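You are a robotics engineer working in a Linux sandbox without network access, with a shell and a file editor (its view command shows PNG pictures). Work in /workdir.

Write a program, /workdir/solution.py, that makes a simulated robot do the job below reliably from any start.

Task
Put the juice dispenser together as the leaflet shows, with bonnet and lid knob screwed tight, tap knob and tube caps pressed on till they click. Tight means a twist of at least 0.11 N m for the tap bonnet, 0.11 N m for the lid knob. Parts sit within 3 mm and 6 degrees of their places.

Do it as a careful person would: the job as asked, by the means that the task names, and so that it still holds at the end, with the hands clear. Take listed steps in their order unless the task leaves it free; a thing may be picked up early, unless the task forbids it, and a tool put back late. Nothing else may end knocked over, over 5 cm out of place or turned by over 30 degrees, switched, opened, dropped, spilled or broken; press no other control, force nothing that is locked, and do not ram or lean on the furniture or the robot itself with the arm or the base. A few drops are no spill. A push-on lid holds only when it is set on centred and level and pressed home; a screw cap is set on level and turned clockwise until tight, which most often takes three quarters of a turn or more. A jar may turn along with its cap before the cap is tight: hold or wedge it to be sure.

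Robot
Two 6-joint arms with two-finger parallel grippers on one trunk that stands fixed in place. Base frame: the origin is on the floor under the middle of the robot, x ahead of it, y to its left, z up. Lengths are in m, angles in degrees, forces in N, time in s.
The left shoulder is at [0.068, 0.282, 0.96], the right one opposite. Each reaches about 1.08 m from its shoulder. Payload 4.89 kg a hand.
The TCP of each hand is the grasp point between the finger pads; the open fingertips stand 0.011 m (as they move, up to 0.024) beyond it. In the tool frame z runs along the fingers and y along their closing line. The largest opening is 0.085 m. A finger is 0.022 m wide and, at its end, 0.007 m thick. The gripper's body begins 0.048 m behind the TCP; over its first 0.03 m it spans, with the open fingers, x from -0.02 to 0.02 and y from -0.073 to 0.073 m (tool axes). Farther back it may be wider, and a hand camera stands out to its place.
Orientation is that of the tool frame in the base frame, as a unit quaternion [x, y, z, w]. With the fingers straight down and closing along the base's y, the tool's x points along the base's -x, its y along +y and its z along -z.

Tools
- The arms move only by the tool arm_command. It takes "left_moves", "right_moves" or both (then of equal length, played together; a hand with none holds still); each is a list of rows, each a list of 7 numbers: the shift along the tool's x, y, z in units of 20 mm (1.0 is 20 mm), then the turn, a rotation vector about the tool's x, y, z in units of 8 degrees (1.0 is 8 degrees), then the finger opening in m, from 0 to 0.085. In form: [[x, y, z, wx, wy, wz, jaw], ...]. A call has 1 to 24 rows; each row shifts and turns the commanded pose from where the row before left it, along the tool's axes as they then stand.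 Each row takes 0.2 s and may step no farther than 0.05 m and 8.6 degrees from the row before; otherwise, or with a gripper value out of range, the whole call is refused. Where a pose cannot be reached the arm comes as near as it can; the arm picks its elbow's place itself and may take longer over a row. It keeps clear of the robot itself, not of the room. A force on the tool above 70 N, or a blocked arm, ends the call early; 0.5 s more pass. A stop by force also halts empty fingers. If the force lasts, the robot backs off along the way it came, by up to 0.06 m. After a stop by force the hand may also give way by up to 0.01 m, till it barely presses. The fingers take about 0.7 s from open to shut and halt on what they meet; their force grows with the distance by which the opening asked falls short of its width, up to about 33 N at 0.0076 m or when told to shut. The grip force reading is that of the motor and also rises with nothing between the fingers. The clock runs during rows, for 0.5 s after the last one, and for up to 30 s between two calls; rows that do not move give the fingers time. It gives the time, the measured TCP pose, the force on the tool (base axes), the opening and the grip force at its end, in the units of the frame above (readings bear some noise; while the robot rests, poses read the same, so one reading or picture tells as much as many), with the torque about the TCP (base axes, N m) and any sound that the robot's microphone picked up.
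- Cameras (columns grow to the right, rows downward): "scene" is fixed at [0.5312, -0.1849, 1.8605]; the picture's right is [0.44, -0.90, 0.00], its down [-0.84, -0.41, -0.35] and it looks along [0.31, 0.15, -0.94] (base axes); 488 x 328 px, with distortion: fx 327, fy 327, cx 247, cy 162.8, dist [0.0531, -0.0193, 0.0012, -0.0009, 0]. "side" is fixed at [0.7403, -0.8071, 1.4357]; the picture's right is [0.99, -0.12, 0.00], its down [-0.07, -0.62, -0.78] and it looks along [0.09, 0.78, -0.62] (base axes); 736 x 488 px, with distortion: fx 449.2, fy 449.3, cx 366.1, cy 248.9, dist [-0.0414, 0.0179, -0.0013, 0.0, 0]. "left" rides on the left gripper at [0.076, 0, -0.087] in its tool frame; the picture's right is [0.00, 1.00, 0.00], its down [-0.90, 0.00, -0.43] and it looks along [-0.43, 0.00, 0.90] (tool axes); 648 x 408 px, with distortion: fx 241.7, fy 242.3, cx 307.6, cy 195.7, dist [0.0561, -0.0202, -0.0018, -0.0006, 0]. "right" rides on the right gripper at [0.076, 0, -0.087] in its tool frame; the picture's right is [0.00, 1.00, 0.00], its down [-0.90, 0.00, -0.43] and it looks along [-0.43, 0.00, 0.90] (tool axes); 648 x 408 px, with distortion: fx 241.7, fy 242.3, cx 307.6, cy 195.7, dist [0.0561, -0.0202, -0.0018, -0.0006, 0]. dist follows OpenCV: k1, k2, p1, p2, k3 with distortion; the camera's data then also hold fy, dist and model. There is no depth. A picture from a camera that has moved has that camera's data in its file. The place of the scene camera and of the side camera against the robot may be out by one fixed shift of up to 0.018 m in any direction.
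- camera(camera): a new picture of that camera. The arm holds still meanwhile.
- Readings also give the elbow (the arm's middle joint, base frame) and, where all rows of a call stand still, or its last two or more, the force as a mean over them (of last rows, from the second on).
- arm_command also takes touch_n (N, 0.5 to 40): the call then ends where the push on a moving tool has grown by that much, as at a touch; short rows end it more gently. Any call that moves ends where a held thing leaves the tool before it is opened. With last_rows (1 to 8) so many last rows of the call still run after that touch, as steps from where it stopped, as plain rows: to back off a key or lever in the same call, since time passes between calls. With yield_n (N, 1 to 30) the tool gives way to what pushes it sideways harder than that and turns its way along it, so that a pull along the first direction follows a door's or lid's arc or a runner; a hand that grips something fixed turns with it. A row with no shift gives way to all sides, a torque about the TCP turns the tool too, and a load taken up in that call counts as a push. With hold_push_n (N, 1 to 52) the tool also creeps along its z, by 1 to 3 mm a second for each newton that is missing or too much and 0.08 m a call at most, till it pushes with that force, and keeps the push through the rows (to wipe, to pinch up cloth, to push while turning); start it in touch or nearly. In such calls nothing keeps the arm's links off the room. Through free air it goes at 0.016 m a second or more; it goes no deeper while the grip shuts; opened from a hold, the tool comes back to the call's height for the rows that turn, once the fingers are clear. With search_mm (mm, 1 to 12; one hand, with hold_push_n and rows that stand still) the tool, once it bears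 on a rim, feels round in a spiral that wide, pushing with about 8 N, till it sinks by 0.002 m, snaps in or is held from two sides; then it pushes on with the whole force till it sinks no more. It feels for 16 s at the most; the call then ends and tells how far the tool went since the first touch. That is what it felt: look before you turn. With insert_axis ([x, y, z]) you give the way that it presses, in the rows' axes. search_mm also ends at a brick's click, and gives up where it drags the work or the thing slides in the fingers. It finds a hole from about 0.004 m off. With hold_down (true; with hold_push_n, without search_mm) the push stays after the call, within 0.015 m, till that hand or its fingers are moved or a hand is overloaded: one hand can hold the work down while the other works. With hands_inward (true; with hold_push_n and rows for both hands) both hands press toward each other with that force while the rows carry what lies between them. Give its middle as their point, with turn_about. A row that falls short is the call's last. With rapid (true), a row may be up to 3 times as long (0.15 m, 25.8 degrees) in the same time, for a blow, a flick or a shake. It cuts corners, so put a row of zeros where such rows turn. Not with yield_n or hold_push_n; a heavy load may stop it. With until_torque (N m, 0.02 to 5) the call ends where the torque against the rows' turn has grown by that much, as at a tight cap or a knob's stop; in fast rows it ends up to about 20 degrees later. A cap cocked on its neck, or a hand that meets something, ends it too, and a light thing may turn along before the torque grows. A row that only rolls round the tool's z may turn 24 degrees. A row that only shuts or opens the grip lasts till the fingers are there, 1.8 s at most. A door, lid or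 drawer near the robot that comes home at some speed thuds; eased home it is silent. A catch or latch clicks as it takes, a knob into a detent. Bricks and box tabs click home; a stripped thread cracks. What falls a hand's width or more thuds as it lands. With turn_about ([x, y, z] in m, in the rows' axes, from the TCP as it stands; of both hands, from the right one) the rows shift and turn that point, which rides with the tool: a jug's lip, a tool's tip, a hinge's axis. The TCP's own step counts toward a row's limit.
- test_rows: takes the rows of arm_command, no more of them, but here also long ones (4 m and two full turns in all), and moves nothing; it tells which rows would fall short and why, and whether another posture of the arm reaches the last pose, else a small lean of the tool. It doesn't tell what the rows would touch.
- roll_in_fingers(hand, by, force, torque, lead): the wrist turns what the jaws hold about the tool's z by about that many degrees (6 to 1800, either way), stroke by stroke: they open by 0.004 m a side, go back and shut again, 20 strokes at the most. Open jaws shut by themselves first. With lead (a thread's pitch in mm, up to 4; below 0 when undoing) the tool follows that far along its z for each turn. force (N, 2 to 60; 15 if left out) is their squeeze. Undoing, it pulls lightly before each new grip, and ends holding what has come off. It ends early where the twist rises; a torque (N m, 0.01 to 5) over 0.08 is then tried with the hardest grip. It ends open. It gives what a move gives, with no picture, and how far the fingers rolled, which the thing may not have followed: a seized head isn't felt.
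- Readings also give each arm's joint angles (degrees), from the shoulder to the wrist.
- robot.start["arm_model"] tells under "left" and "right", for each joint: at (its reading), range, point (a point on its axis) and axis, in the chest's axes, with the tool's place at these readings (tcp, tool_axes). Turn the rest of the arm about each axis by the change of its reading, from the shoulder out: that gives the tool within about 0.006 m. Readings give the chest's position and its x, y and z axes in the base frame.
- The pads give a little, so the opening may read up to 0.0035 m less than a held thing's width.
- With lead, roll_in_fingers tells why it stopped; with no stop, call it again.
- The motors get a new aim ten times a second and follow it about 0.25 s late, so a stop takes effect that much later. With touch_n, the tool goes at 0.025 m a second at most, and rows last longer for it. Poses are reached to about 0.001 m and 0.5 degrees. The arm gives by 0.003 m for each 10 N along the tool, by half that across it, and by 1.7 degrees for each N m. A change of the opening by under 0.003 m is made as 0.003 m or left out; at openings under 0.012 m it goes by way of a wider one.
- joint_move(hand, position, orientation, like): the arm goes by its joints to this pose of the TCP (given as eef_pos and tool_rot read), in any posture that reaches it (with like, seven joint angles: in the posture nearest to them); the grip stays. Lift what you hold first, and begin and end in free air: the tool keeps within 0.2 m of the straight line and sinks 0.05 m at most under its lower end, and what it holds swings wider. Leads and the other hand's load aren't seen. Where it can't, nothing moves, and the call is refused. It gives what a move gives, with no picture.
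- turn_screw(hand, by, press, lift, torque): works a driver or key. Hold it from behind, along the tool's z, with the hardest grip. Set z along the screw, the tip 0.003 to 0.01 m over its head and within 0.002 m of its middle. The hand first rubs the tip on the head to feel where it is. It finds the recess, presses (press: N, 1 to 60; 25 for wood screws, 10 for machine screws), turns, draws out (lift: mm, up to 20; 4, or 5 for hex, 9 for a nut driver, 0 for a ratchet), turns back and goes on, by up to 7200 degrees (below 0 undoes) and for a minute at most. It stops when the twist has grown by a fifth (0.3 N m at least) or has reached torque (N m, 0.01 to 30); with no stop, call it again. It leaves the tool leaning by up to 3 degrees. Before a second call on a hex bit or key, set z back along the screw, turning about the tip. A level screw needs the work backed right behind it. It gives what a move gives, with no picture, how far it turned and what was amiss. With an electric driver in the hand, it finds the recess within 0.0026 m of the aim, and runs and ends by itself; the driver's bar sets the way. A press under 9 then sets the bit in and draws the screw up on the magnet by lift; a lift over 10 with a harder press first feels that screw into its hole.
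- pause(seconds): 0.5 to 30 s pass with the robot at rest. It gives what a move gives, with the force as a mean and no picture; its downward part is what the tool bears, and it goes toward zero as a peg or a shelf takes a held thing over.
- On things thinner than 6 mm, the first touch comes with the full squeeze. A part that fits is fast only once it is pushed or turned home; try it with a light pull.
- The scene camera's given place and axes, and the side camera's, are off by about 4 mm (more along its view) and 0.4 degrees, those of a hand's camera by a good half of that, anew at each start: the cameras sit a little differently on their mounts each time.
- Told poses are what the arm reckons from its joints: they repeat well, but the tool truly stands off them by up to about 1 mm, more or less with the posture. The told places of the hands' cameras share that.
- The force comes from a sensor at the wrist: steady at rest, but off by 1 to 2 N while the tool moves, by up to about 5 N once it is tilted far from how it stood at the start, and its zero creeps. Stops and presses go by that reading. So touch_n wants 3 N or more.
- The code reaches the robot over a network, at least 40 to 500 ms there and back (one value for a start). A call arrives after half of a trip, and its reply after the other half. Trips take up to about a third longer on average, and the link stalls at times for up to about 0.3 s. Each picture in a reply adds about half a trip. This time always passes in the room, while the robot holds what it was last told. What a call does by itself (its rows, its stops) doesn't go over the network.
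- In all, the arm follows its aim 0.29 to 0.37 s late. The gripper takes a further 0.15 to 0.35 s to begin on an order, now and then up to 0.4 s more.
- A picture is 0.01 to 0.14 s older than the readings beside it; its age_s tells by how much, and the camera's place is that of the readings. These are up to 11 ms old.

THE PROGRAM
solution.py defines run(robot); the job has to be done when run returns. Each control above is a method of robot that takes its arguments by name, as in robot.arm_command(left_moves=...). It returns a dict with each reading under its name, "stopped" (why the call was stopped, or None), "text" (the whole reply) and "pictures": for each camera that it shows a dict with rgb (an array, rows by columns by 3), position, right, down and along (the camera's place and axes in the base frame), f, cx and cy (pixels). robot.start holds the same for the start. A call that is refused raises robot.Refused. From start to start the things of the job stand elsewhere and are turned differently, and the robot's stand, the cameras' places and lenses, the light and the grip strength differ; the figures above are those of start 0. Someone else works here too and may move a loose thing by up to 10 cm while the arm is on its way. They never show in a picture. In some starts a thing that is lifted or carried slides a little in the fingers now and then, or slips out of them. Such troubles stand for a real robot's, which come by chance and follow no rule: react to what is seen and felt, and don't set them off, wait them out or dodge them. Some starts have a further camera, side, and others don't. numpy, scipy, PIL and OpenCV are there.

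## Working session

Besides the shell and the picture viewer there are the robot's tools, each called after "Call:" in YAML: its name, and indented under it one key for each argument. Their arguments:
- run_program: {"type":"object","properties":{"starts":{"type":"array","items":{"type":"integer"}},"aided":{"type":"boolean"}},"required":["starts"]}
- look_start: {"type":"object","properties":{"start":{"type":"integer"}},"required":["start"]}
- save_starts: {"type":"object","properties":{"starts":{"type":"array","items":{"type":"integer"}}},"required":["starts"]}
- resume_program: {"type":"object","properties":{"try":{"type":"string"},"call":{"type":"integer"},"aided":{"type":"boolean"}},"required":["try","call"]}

Start 0 reads:
clock: 0.0
left_eef_pos: [0.6023, 0.3174, 1.0327]
left_tool_rot: [0.001, 1.0, 0.0, 0.001]
left_contact_force: [0.0, 0.0, 0.0]
left_torque: [0.0, 0.0, 0.0]
left_gripper_width: 0.0852
left_grasp_force: 0.0
left_joint angles: [-3.4, 7.8, 0.0, 98.0, 105.8, 90.0, -3.4]
left_elbow: [0.118, 0.416, 1.3811]
right_eef_pos: [0.5257, -0.1948, 1.0969]
right_tool_rot: [0.0, 1.0, -0.001, 0.0]
right_contact_force: [0.0, 0.0, 0.0]
right_torque: [0.0, 0.0, 0.0]
right_gripper_width: 0.0852
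right_grasp_force: 0.1
right_joint angles: [10.9, 1.4, 0.0, 95.3, 96.8, 90.1, 10.9]
right_elbow: [0.0691, -0.411, 1.3849]
chest position: [0.0001, -0.0003, 0.9602]
chest axes: [[1.0, -0.0003, 0.0], [0.0003, 1.0, 0.0], [0.0, 0.0, 1.0]]
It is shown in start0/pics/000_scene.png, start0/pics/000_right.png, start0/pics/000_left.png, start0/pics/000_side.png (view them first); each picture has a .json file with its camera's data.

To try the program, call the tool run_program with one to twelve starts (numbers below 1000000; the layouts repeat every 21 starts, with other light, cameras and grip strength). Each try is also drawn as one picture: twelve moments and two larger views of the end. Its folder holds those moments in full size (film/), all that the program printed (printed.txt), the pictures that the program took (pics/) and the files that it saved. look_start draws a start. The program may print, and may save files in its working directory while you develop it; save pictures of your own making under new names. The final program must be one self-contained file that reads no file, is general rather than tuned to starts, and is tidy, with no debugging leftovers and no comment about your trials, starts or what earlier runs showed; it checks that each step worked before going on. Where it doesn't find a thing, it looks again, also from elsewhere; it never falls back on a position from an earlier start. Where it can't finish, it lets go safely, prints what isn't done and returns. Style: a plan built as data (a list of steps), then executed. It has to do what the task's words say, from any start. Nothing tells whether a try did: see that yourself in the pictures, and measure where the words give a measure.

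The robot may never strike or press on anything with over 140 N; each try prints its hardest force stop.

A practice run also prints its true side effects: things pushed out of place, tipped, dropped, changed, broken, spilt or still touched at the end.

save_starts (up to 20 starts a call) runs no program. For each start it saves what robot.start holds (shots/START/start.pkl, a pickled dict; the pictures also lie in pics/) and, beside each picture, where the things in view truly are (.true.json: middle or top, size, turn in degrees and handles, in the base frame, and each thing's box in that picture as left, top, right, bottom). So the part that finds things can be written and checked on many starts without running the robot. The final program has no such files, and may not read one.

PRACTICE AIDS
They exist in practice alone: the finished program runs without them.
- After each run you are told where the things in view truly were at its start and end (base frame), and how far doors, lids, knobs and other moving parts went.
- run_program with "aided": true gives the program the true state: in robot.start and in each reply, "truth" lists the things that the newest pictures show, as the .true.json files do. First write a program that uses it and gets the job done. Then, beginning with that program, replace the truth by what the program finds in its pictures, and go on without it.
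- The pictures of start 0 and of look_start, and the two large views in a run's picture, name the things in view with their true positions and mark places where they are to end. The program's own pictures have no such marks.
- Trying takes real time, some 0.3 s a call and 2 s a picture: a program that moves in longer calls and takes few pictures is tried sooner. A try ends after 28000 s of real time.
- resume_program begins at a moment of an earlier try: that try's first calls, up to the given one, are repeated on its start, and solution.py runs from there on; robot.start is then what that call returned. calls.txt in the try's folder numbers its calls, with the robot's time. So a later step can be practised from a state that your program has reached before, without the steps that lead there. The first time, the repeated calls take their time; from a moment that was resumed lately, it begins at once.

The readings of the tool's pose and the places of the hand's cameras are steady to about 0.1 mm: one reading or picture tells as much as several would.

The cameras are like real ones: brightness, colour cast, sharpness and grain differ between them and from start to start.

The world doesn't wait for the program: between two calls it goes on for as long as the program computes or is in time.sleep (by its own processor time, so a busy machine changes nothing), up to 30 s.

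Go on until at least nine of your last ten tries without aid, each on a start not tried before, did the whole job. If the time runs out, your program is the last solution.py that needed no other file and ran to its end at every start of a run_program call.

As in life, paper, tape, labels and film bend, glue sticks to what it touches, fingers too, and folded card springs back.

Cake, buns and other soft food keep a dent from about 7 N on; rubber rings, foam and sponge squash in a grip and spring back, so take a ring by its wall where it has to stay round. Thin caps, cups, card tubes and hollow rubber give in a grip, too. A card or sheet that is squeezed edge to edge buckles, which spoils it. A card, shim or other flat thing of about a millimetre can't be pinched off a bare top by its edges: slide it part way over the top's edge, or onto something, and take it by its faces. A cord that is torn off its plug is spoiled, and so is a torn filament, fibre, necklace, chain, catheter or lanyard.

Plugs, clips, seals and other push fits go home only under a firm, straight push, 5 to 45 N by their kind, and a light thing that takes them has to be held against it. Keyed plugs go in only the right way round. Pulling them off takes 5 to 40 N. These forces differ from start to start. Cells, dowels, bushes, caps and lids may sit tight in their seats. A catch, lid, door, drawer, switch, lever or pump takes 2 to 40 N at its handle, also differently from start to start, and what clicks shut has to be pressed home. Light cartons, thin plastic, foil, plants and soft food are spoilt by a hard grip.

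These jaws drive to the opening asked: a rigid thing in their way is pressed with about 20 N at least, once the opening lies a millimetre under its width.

```bash
cd /workdir && ls -laR . | head -60 && cat start0/pics/*.json | head -200; nproc; free -g; python3 -V
```

```text
.:
total 16
drwxr-xr-x  4 agent agent 4096 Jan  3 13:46 .
drwxr-xr-x 22 root  root  4096 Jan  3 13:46 ..
drwxr-xr-x  2 agent agent 4096 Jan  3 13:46 pics
drwxr-xr-x  3 agent agent 4096 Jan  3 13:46 start0

./pics:
total 8
drwxr-xr-x 2 agent agent 4096 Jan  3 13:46 .
drwxr-xr-x 4 agent agent 4096 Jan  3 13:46 ..

./start0:
total 12
drwxr-xr-x 3 agent agent 4096 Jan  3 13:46 .
drwxr-xr-x 4 agent agent 4096 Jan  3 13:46 ..
drwxr-xr-x 2 agent agent 4096 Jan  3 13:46 pics

./start0/pics:
total 1656
drwxr-xr-x 2 agent agent   4096 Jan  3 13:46 .
drwxr-xr-x 3 agent agent   4096 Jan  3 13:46 ..
-rw-r--r-- 1 agent agent    275 Jan  1  1970 000_left.json
-rw-r--r-- 1 agent agent 377882 Jan  1  1970 000_left.png
-rw-r--r-- 1 agent agent    275 Jan  1  1970 000_right.json
-rw-r--r-- 1 agent agent 414704 Jan  1  1970 000_right.png
-rw-r--r-- 1 agent agent    278 Jan  1  1970 000_scene.json
-rw-r--r-- 1 agent agent 315713 Jan  1  1970 000_scene.png
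-rw-r--r-- 1 agent agent    273 Jan  1  1970 000_side.json
-rw-r--r-- 1 agent agent 552489 Jan  1  1970 000_side.png
{"position": [0.5258, 0.3175, 1.1205], "right": [0.001, 1.0, 0.0002], "down": [0.9019, -0.0009, 0.4319], "along": [0.4319, -0.0002, -0.9019], "f": 241.7, "cx": 307.6, "cy": 195.7, "fy": 242.3, "dist": [0.0561, -0.0202, -0.0018, -0.0006, 0], "model": "radial", "age_s": 0.033}{"position": [0.4511, -0.1944, 1.1832], "right": [-0.0, 1.0, -0.0015], "down": [0.9022, 0.0006, 0.4313], "along": [0.4313, -0.0013, -0.9022], "f": 241.7, "cx": 307.6, "cy": 195.7, "fy": 242.3, "dist": [0.0561, -0.0202, -0.0018, -0.0006, 0], "model": "radial", "age_s": 0.034}{"position": [0.5312, -0.1849, 1.8605], "right": [0.4371, -0.8994, 0.0], "down": [-0.8426, -0.4095, -0.3498], "along": [0.3146, 0.1529, -0.9368], "f": 327.0, "cx": 247.0, "cy": 162.8, "fy": 327.0, "dist": [0.0531, -0.0193, 0.0012, -0.0009, 0], "model": "radial", "age_s": 0.048}{"position": [0.7403, -0.8071, 1.4357], "right": [0.993, -0.1182, 0.0], "down": [-0.0736, -0.618, -0.7828], "along": [0.0925, 0.7773, -0.6223], "f": 449.2, "cx": 366.1, "cy": 248.9, "fy": 449.3, "dist": [-0.0414, 0.0179, -0.0013, 0.0, 0], "model": "radial", "age_s": 0.045}2
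               total        used        free      shared  buff/cache   available
Mem:               3           0           3           0           0           3
Swap:              0           0           0
Python 3.13.15
```

View /workdir/start0/pics/000_scene.png

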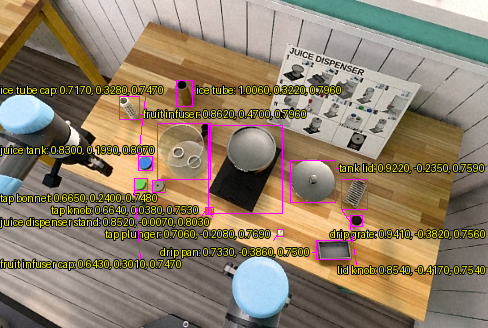

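View /workdir/start0/pics/000_right.png

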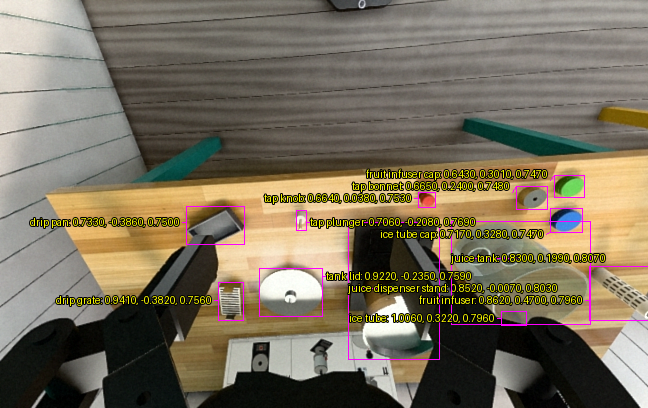

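View /workdir/start0/pics/000_left.png

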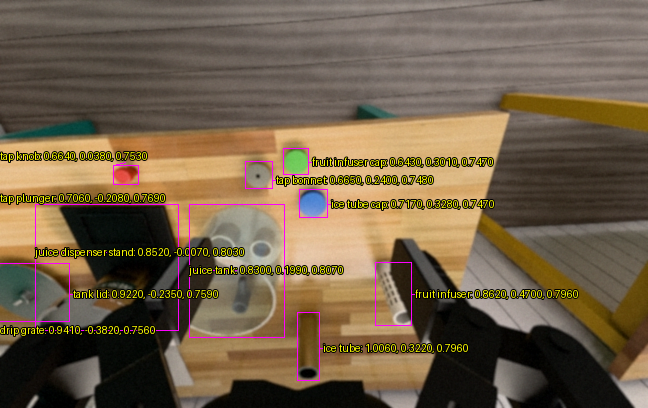

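View /workdir/start0/pics/000_side.png

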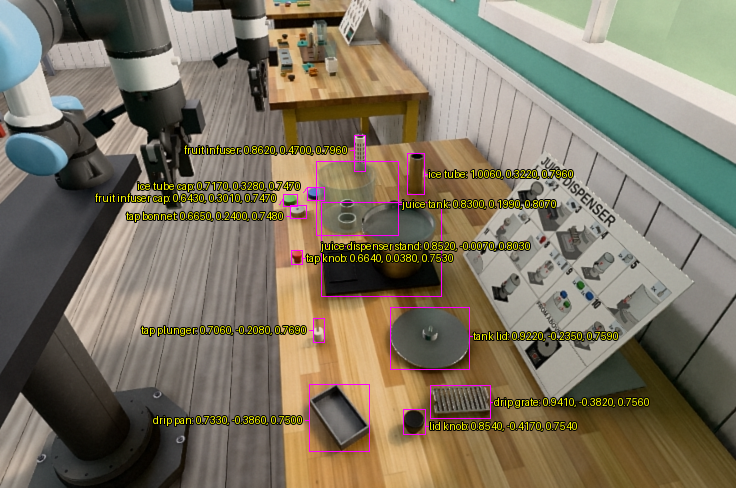

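Call:
save_starts:
  starts: [0,1,2,3,4,5,6,7,8,9,10,11,12,13,14,15,16,17,18,19]

```text
shots/0: start.pkl, pics/000_scene.true.json, pics/000_right.true.json, pics/000_left.true.json, pics/000_side.true.json
shots/1: start.pkl, pics/000_scene.true.json, pics/000_right.true.json, pics/000_left.true.json, pics/000_side.true.json
shots/2: start.pkl, pics/000_scene.true.json, pics/000_right.true.json, pics/000_left.true.json, pics/000_side.true.json
shots/3: start.pkl, pics/000_scene.true.json, pics/000_right.true.json, pics/000_left.true.json, pics/000_side.true.json
shots/4: start.pkl, pics/000_scene.true.json, pics/000_right.true.json, pics/000_left.true.json, pics/000_side.true.json
shots/5: start.pkl, pics/000_scene.true.json, pics/000_right.true.json, pics/000_left.true.json, pics/000_side.true.json
shots/6: start.pkl, pics/000_scene.true.json, pics/000_right.true.json, pics/000_left.true.json, pics/000_side.true.json
shots/7: start.pkl, pics/000_scene.true.json, pics/000_right.true.json, pics/000_left.true.json, pics/000_side.true.json
shots/8: start.pkl, pics/000_scene.true.json, pics/000_right.true.json, pics/000_left.true.json, pics/000_side.true.json
shots/9: start.pkl, pics/000_scene.true.json, pics/000_right.true.json, pics/000_left.true.json, pics/000_side.true.json
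shots/10: start.pkl, pics/000_scene.true.json, pics/000_right.true.json, pics/000_left.true.json, pics/000_side.true.json
shots/11: start.pkl, pics/000_scene.true.json, pics/000_right.true.json, pics/000_left.true.json, pics/000_side.true.json
shots/12: start.pkl, pics/000_scene.true.json, pics/000_right.true.json, pics/000_left.true.json, pics/000_side.true.json
shots/13: start.pkl, pics/000_scene.true.json, pics/000_right.true.json, pics/000_left.true.json, pics/000_side.true.json
shots/14: start.pkl, pics/000_scene.true.json, pics/000_right.true.json, pics/000_left.true.json, pics/000_side.true.json
shots/15: start.pkl, pics/000_scene.true.json, pics/000_right.true.json, pics/000_left.true.json, pics/000_side.true.json
shots/16: start.pkl, pics/000_scene.true.json, pics/000_right.true.json, pics/000_left.true.json, pics/000_side.true.json
shots/17: start.pkl, pics/000_scene.true.json, pics/000_right.true.json, pics/000_left.true.json, pics/000_side.true.json
shots/18: start.pkl, pics/000_scene.true.json, pics/000_right.true.json, pics/000_left.true.json, pics/000_side.true.json
shots/19: start.pkl, pics/000_scene.true.json, pics/000_right.true.json, pics/000_left.true.json, pics/000_side.true.json
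```

```bash
cd /workdir && ls -R shots | head -40; cat shots/0/pics/*scene.true.json; pip list 2>/dev/null
```

```text
shots:
0
1
10
11
12
13
14
15
16
17
18
19
2
3
4
5
6
7
8
9

shots/0:
pics
start.pkl

shots/0/pics:
000_left.json
000_left.png
000_left.true.json
000_right.json
000_right.png
000_right.true.json
000_scene.json
000_scene.png
000_scene.true.json
000_side.json
000_side.png
000_side.true.json

{"time_s": 0.0, "things": [{"name": "juice dispenser stand", "centre": [0.852, -0.007, 0.803], "size": [0.17, 0.257, 0.126], "yaw": -89.0, "tilt": 0, "foot_top_z": [0.74, 0.866], "box": [208, 125, 282, 213]}, {"name": "drip pan", "centre": [0.733, -0.386, 0.75], "size": [0.1, 0.056, 0.02], "yaw": 119.0, "tilt": 0, "foot_top_z": [0.74, 0.76], "box": [316, 240, 351, 259]}, {"name": "drip grate", "centre": [0.941, -0.382, 0.756], "size": [0.093, 0.049, 0.031], "yaw": -4.0, "tilt": 0, "foot_top_z": [0.74, 0.771], "box": [341, 179, 367, 209]}, {"name": "juice tank", "centre": [0.83, 0.199, 0.807], "size": [0.15, 0.215, 0.135], "yaw": 85.0, "tilt": 0, "foot_top_z": [0.74, 0.875], "box": [157, 123, 210, 179]}, {"name": "tap plunger", "centre": [0.706, -0.208, 0.769], "size": [0.02, 0.02, 0.058], "yaw": 74.0, "tilt": 0, "foot_top_z": [0.74, 0.798], "box": [277, 229, 283, 236]}, {"name": "ice tube", "centre": [1.006, 0.322, 0.796], "size": [0.04, 0.04, 0.112], "yaw": 8.0, "tilt": 0, "foot_top_z": [0.74, 0.852], "box": [176, 80, 192, 106]}, {"name": "fruit infuser", "centre": [0.862, 0.47, 0.796], "size": [0.032, 0.032, 0.112], "yaw": 44.0, "tilt": 0, "foot_top_z": [0.74, 0.852], "box": [119, 96, 139, 119]}, {"name": "tank lid", "centre": [0.922, -0.235, 0.759], "size": [0.154, 0.154, 0.038], "yaw": -65.0, "tilt": 0, "foot_top_z": [0.74, 0.778], "box": [290, 160, 335, 202]}, {"name":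 "tap bonnet", "centre": [0.665, 0.24, 0.748], "size": [0.04, 0.04, 0.016], "yaw": 170.0, "tilt": 0, "foot_top_z": [0.74, 0.756], "box": [152, 180, 165, 192]}, {"name": "tap knob", "centre": [0.664, 0.038, 0.753], "size": [0.025, 0.025, 0.026], "yaw": 99.0, "tilt": 0, "foot_top_z": [0.74, 0.766], "box": [205, 207, 213, 214]}, {"name": "ice tube cap", "centre": [0.717, 0.328, 0.747], "size": [0.047, 0.047, 0.015], "yaw": -77.0, "tilt": 0, "foot_top_z": [0.74, 0.755], "box": [138, 156, 152, 170]}, {"name": "fruit infuser cap", "centre": [0.643, 0.301, 0.747], "size": [0.039, 0.039, 0.015], "yaw": -76.0, "tilt": 0, "foot_top_z": [0.74, 0.755], "box": [134, 178, 147, 190]}, {"name": "lid knob", "centre": [0.854, -0.417, 0.754], "size": [0.034, 0.034, 0.029], "yaw": 80.0, "tilt": 0, "foot_top_z": [0.74, 0.769], "box": [350, 215, 362, 226]}]}
```

```bash
cd /workdir && python3 -c "
import pickle
d=pickle.load(open('shots/0/start.pkl','rb'))
for k,v in d.items():
    if k=='pictures':
        for c,p in v.items(): print(c,{a:(b if a!='rgb' else b.shape) for a,b in p.items()})
    else: print(k,repr(v)[:3000])
"
python3 -c "
import numpy,scipy,cv2,PIL;print(numpy.__version__,scipy.__version__,cv2.__version__,PIL.__version__)
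import pkgutil;print([m.name for m in pkgutil.iter_modules() if 'site-packages' in str(m.module_finder)])
"
for i in $(seq 0 19); do python3 - <<E
import json
t=json.load(open('/workdir/shots/$i/pics/000_scene.true.json'))['things']
print($i, ' | '.join('%s %s %s y%d'%(x['name'][-10:],x['centre'][:2],x['size'],x['yaw']) for x in t[:5]), len(t), t[0]['foot_top_z'])
E
done
```

```text
stopped None
text 'clock: 0.0\nleft_eef_pos: [0.6023, 0.3174, 1.0327]\nleft_tool_rot: [0.001, 1.0, 0.0, 0.001]\nleft_contact_force: [0.0, 0.0, 0.0]\nleft_torque: [0.0, 0.0, 0.0]\nleft_gripper_width: 0.0852\nleft_grasp_force: 0.0\nleft_joint angles: [-3.4, 7.8, 0.0, 98.0, 105.8, 90.0, -3.4]\nleft_elbow: [0.118, 0.416, 1.3811]\nright_eef_pos: [0.5257, -0.1948, 1.0969]\nright_tool_rot: [0.0, 1.0, -0.001, 0.0]\nright_contact_force: [0.0, 0.0, 0.0]\nright_torque: [0.0, 0.0, 0.0]\nright_gripper_width: 0.0852\nright_grasp_force: 0.1\nright_joint angles: [10.9, 1.4, 0.0, 95.3, 96.8, 90.1, 10.9]\nright_elbow: [0.0691, -0.411, 1.3849]\nchest position: [0.0001, -0.0003, 0.9602]\nchest axes: [[1.0, -0.0003, 0.0], [0.0003, 1.0, 0.0], [0.0, 0.0, 1.0]]'
clock 0.0
left_eef_pos [0.6023, 0.3174, 1.0327]
left_tool_rot [0.001, 1.0, 0.0, 0.001]
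left_contact_force [0.0, 0.0, 0.0]
left_torque [0.0, 0.0, 0.0]
left_gripper_width 0.0852
left_grasp_force 0.0
left_joint angles [-3.4, 7.8, 0.0, 98.0, 105.8, 90.0, -3.4]
left_elbow [0.118, 0.416, 1.3811]
right_eef_pos [0.5257, -0.1948, 1.0969]
right_tool_rot [0.0, 1.0, -0.001, 0.0]
right_contact_force [0.0, 0.0, 0.0]
right_torque [0.0, 0.0, 0.0]
right_gripper_width 0.0852
right_grasp_force 0.1
right_joint angles [10.9, 1.4, 0.0, 95.3, 96.8, 90.1, 10.9]
right_elbow [0.0691, -0.411, 1.3849]
chest position [0.0001, -0.0003, 0.9602]
chest axes [[1.0, -0.0003, 0.0], [0.0003, 1.0, 0.0], [0.0, 0.0, 1.0]]
scene {'position': array([ 0.5312, -0.1849,  1.8605]), 'right': array([ 0.4371, -0.8994,  0.    ]), 'down': array([-0.8426, -0.4095, -0.3498]), 'along': array([ 0.3146,  0.1529, -0.9368]), 'f': 327.0, 'cx': 247.0, 'cy': 162.8, 'fy': 327.0, 'dist': array([ 0.0531, -0.0193,  0.0012, -0.0009,  0.    ]), 'model': 'radial', 'age_s': 0.048, 'rgb': (328, 488, 3)}
right {'position': array([ 0.4511, -0.1944,  1.1832]), 'right': array([-0.    ,  1.    , -0.0015]), 'down': array([9.022e-01, 6.000e-04, 4.313e-01]), 'along': array([ 0.4313, -0.0013, -0.9022]), 'f': 241.7, 'cx': 307.6, 'cy': 195.7, 'fy': 242.3, 'dist': array([ 0.0561, -0.0202, -0.0018, -0.0006,  0.    ]), 'model': 'radial', 'age_s': 0.034, 'rgb': (408, 648, 3)}
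left {'position': array([0.5258, 0.3175, 1.1205]), 'right': array([1.e-03, 1.e+00, 2.e-04]), 'down': array([ 9.019e-01, -9.000e-04,  4.319e-01]), 'along': array([ 4.319e-01, -2.000e-04, -9.019e-01]), 'f': 241.7, 'cx': 307.6, 'cy': 195.7, 'fy': 242.3, 'dist': array([ 0.0561, -0.0202, -0.0018, -0.0006,  0.    ]), 'model': 'radial', 'age_s': 0.033, 'rgb': (408, 648, 3)}
side {'position': array([ 0.7403, -0.8071,  1.4357]), 'right': array([ 0.993 , -0.1182,  0.    ]), 'down': array([-0.0736, -0.618 , -0.7828]), 'along': array([ 0.0925,  0.7773, -0.6223]), 'f': 449.2, 'cx': 366.1, 'cy': 248.9, 'fy': 449.3, 'dist': array([-0.0414,  0.0179, -0.0013,  0.    ,  0.    ]), 'model': 'radial', 'age_s': 0.045, 'rgb': (488, 736, 3)}
arm_model {'left': {'at': [-3.37, 7.79, 0.0, 97.99, 105.84, 89.99, -3.41], 'range': [[-170.0, 170.0], [-95.0, 112.0], [0.0, 0.0], [2.0, 164.0], [-66.0, 273.0], [-170.0, 170.0], [-175.0, 175.0]], 'point': [[0.06, 0.42, 0.0], [0.0681, 0.2822, 0.0], [0.0681, 0.2822, 0.0], [0.1179, 0.4164, 0.4211], [0.4945, 0.4385, 0.3145], [0.5019, 0.3118, 0.3145], [0.6019, 0.3176, 0.2146]], 'axis': [[0.0, 0.0, -1.0], [-0.0587, 0.9983, 0.0], [0.0, 0.0, 0.0], [-0.0587, 0.9983, 0.0], [0.0587, -0.9983, 0.0], [0.9983, 0.0587, 0.0012], [-0.0012, 0.0002, 1.0]], 'slides': [False, False, False, False, False, False, False], 'tcp': [0.6021, 0.3176, 0.0726], 'tool_axes': [[-1.0, 0.0007, -0.0012], [0.0007, 1.0, -0.0002], [0.0012, -0.0002, -1.0]]}, 'right': {'at': [10.87, 1.43, 0.0, 95.31, 96.75, 90.1, 10.86], 'range': [[-170.0, 170.0], [-95.0, 112.0], [0.0, 0.0], [2.0, 164.0], [-66.0, 273.0], [-170.0, 170.0], [-175.0, 175.0]], 'point': [[0.06, -0.42, 0.0], [0.034, -0.2845, 0.0], [0.034, -0.2845, 0.0], [0.0691, -0.4111, 0.4249], [0.4514, -0.3377, 0.3788], [0.4275, -0.213, 0.3788], [0.5257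, -0.1943, 0.2789]], 'axis': [[0.0, 0.0, 1.0], [-0.1886, 0.9821, 0.0], [0.0, 0.0, 0.0], [-0.1886, 0.9821, 0.0], [0.1886, -0.9821, 0.0], [-0.9821, -0.1886, -0.0002], [0.0005, -0.0017, -1.0]], 'slides': [False, False, False, False, False, False, False], 'tcp': [0.5258, -0.1945, 0.1368], 'tool_axes': [[-1.0, -0.0002, -0.0005], [-0.0002, 1.0, -0.0017], [0.0005, -0.0017, -1.0]]}}
2.3.5 1.16.1 4.12.0 12.3.0
['OpenGL', 'PIL', 'absl', 'etils', 'fsspec', 'glfw', 'importlib_resources', 'mujoco', 'numpy', 'scipy', 'typing_extensions', 'zipp']
0 nser stand [0.852, -0.007] [0.17, 0.257, 0.126] y-89 | drip pan [0.733, -0.386] [0.1, 0.056, 0.02] y119 | drip grate [0.941, -0.382] [0.093, 0.049, 0.031] y-4 | juice tank [0.83, 0.199] [0.15, 0.215, 0.135] y85 | ap plunger [0.706, -0.208] [0.02, 0.02, 0.058] y74 13 [0.74, 0.866]
1 nser stand [0.778, -0.258] [0.17, 0.257, 0.126] y78 | drip pan [0.62, -0.419] [0.1, 0.056, 0.02] y-22 | drip grate [0.611, -0.685] [0.093, 0.049, 0.031] y36 | juice tank [0.869, -0.073] [0.15, 0.215, 0.135] y67 | ap plunger [0.714, -0.002] [0.02, 0.02, 0.058] y-94 13 [0.74, 0.866]
2 nser stand [0.774, 0.222] [0.17, 0.257, 0.126] y-74 | drip pan [0.671, 0.02] [0.1, 0.056, 0.02] y99 | drip grate [0.787, -0.195] [0.093, 0.049, 0.031] y-78 | juice tank [0.79, 0.459] [0.15, 0.215, 0.135] y-79 | ap plunger [0.721, 0.34] [0.02, 0.02, 0.058] y-38 13 [0.74, 0.866]
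3 nser stand [0.795, 0.14] [0.17, 0.257, 0.126] y-73 | drip pan [0.909, -0.278] [0.1, 0.056, 0.02] y129 | drip grate [0.698, -0.102] [0.093, 0.049, 0.031] y109 | juice tank [0.805, 0.352] [0.15, 0.215, 0.135] y-80 | ap plunger [0.622, 0.389] [0.02, 0.02, 0.058] y-119 13 [0.74, 0.866]
4 nser stand [0.951, 0.032] [0.17, 0.257, 0.126] y92 | drip pan [0.671, 0.019] [0.1, 0.056, 0.02] y107 | drip grate [0.76, -0.365] [0.093, 0.049, 0.031] y-80 | juice tank [0.954, 0.249] [0.15, 0.215, 0.135] y94 | ap plunger [0.696, -0.218] [0.02, 0.02, 0.058] y-168 13 [0.74, 0.866]
5 nser stand [0.787, 0.143] [0.17, 0.257, 0.126] y-91 | drip pan [0.659, -0.105] [0.1, 0.056, 0.02] y-150 | drip grate [0.764, -0.227] [0.093, 0.049, 0.031] y-164 | juice tank [0.772, 0.346] [0.15, 0.215, 0.135] y-93 | ap plunger [0.624, 0.042] [0.02, 0.02, 0.058] y-25 13 [0.74, 0.866]
6 nser stand [0.8, -0.079] [0.17, 0.257, 0.126] y-96 | drip pan [0.657, -0.236] [0.1, 0.056, 0.02] y86 | drip grate [0.652, -0.396] [0.093, 0.049, 0.031] y-148 | juice tank [0.865, 0.124] [0.15, 0.215, 0.135] y-94 | ap plunger [1.013, 0.002] [0.02, 0.02, 0.058] y-140 13 [0.74, 0.866]
7 nser stand [0.814, -0.083] [0.17, 0.257, 0.126] y-105 | drip pan [0.65, -0.261] [0.1, 0.056, 0.02] y-79 | drip grate [0.727, -0.457] [0.093, 0.049, 0.031] y-9 | juice tank [0.822, 0.123] [0.15, 0.215, 0.135] y-100 | ap plunger [0.804, 0.33] [0.02, 0.02, 0.058] y109 13 [0.74, 0.866]
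8 nser stand [0.814, 0.257] [0.17, 0.257, 0.126] y-79 | drip pan [0.71, 0.029] [0.1, 0.056, 0.02] y46 | drip grate [0.756, -0.13] [0.093, 0.049, 0.031] y23 | juice tank [0.853, 0.481] [0.15, 0.215, 0.135] y97 | ap plunger [0.638, 0.285] [0.02, 0.02, 0.058] y-36 13 [0.74, 0.866]
9 nser stand [0.83, -0.052] [0.17, 0.257, 0.126] y-107 | drip pan [0.646, -0.216] [0.1, 0.056, 0.02] y112 | drip grate [0.751, -0.244] [0.093, 0.049, 0.031] y-102 | juice tank [0.904, 0.167] [0.15, 0.215, 0.135] y-110 | ap plunger [0.753, 0.214] [0.02, 0.02, 0.058] y-178 13 [0.74, 0.866]
10 nser stand [0.837, -0.068] [0.17, 0.257, 0.126] y-92 | drip pan [0.719, -0.24] [0.1, 0.056, 0.02] y9 | drip grate [0.821, -0.497] [0.093, 0.049, 0.031] y-92 | juice tank [0.833, 0.124] [0.15, 0.215, 0.135] y-99 | ap plunger [0.803, 0.378] [0.02, 0.02, 0.058] y-11 13 [0.74, 0.866]
11 nser stand [0.78, 0.061] [0.17, 0.257, 0.126] y-88 | drip pan [0.719, -0.374] [0.1, 0.056, 0.02] y-47 | drip grate [0.72, -0.139] [0.093, 0.049, 0.031] y-149 | juice tank [0.863, 0.286] [0.15, 0.215, 0.135] y-108 | ap plunger [0.994, 0.079] [0.02, 0.02, 0.058] y100 13 [0.74, 0.866]
12 nser stand [0.86, 0.119] [0.17, 0.257, 0.126] y-77 | drip pan [0.883, -0.337] [0.1, 0.056, 0.02] y-81 | drip grate [0.743, -0.291] [0.093, 0.049, 0.031] y7 | juice tank [0.862, 0.322] [0.15, 0.215, 0.135] y-79 | ap plunger [0.663, 0.335] [0.02, 0.02, 0.058] y179 13 [0.74, 0.866]
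13 nser stand [0.833, 0.023] [0.17, 0.257, 0.126] y91 | drip pan [0.707, -0.161] [0.1, 0.056, 0.02] y-7 | drip grate [0.706, -0.296] [0.093, 0.049, 0.031] y16 | juice tank [0.973, 0.342] [0.15, 0.215, 0.135] y-167 | ap plunger [0.8, -0.127] [0.02, 0.02, 0.058] y56 13 [0.74, 0.866]
14 nser stand [0.836, 0.025] [0.17, 0.257, 0.126] y86 | drip pan [0.715, -0.18] [0.1, 0.056, 0.02] y130 | drip grate [0.787, -0.314] [0.093, 0.049, 0.031] y-179 | juice tank [0.837, 0.276] [0.15, 0.215, 0.135] y-82 | ap plunger [0.668, -0.08] [0.02, 0.02, 0.058] y37 13 [0.74, 0.866]
15 nser stand [0.8, 0.017] [0.17, 0.257, 0.126] y-98 | drip pan [0.7, -0.184] [0.1, 0.056, 0.02] y104 | drip grate [0.785, -0.448] [0.093, 0.049, 0.031] y-40 | juice tank [1.003, 0.252] [0.15, 0.215, 0.135] y-87 | ap plunger [0.873, -0.156] [0.02, 0.02, 0.058] y-63 13 [0.74, 0.866]
16 nser stand [0.858, -0.177] [0.17, 0.257, 0.126] y-100 | drip pan [0.659, -0.342] [0.1, 0.056, 0.02] y157 | drip grate [0.697, -0.654] [0.093, 0.049, 0.031] y145 | juice tank [1.022, 0.03] [0.15, 0.215, 0.135] y86 | ap plunger [0.876, -0.344] [0.02, 0.02, 0.058] y56 13 [0.74, 0.866]
17 nser stand [0.752, -0.157] [0.17, 0.257, 0.126] y-97 | drip pan [0.682, -0.329] [0.1, 0.056, 0.02] y180 | drip grate [0.673, -0.467] [0.093, 0.049, 0.031] y-107 | juice tank [0.844, 0.074] [0.15, 0.215, 0.135] y-51 | ap plunger [0.938, -0.103] [0.02, 0.02, 0.058] y15 13 [0.74, 0.866]
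18 nser stand [0.803, -0.042] [0.17, 0.257, 0.126] y-88 | drip pan [0.641, -0.193] [0.1, 0.056, 0.02] y-179 | drip grate [0.78, -0.45] [0.093, 0.049, 0.031] y-9 | juice tank [0.89, 0.181] [0.15, 0.215, 0.135] y-89 | ap plunger [0.735, 0.204] [0.02, 0.02, 0.058] y126 13 [0.74, 0.866]
19 nser stand [0.804, -0.085] [0.17, 0.257, 0.126] y-95 | drip pan [0.655, -0.252] [0.1, 0.056, 0.02] y5 | drip grate [0.727, -0.397] [0.093, 0.049, 0.031] y-46 | juice tank [0.867, 0.155] [0.15, 0.215, 0.135] y-75 | ap plunger [0.645, 0.063] [0.02, 0.02, 0.058] y100 13 [0.74, 0.866]
```

```bash
cd /workdir && mkdir -p v && python3 -c "
from PIL import Image
ims=[Image.open(f'shots/{i}/pics/000_scene.png') for i in range(20)]
print([i.size for i in ims])
W=max(i.size[0] for i in ims);H=max(i.size[1] for i in ims)
for part in range(2):
    M=Image.new('RGB',(W*3,H*4))
    for k,im in enumerate(ims[part*12:part*12+12]): M.paste(im,((k%3)*W,(k//3)*H))
    M.save(f'v/scenes{part}.png')
im=Image.open('shots/0/pics/000_side.png').crop((450,140,710,410)).resize((1300,1350),Image.LANCZOS).save('v/leaf.png')
"
```

```text
[(488, 328), (488, 328), (488, 328), (488, 328), (488, 328), (488, 328), (488, 328), (488, 328), (488, 328), (488, 328), (488, 328), (488, 328), (488, 328), (488, 328), (488, 328), (488, 328), (488, 328), (488, 328), (488, 328), (488, 328)]
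```

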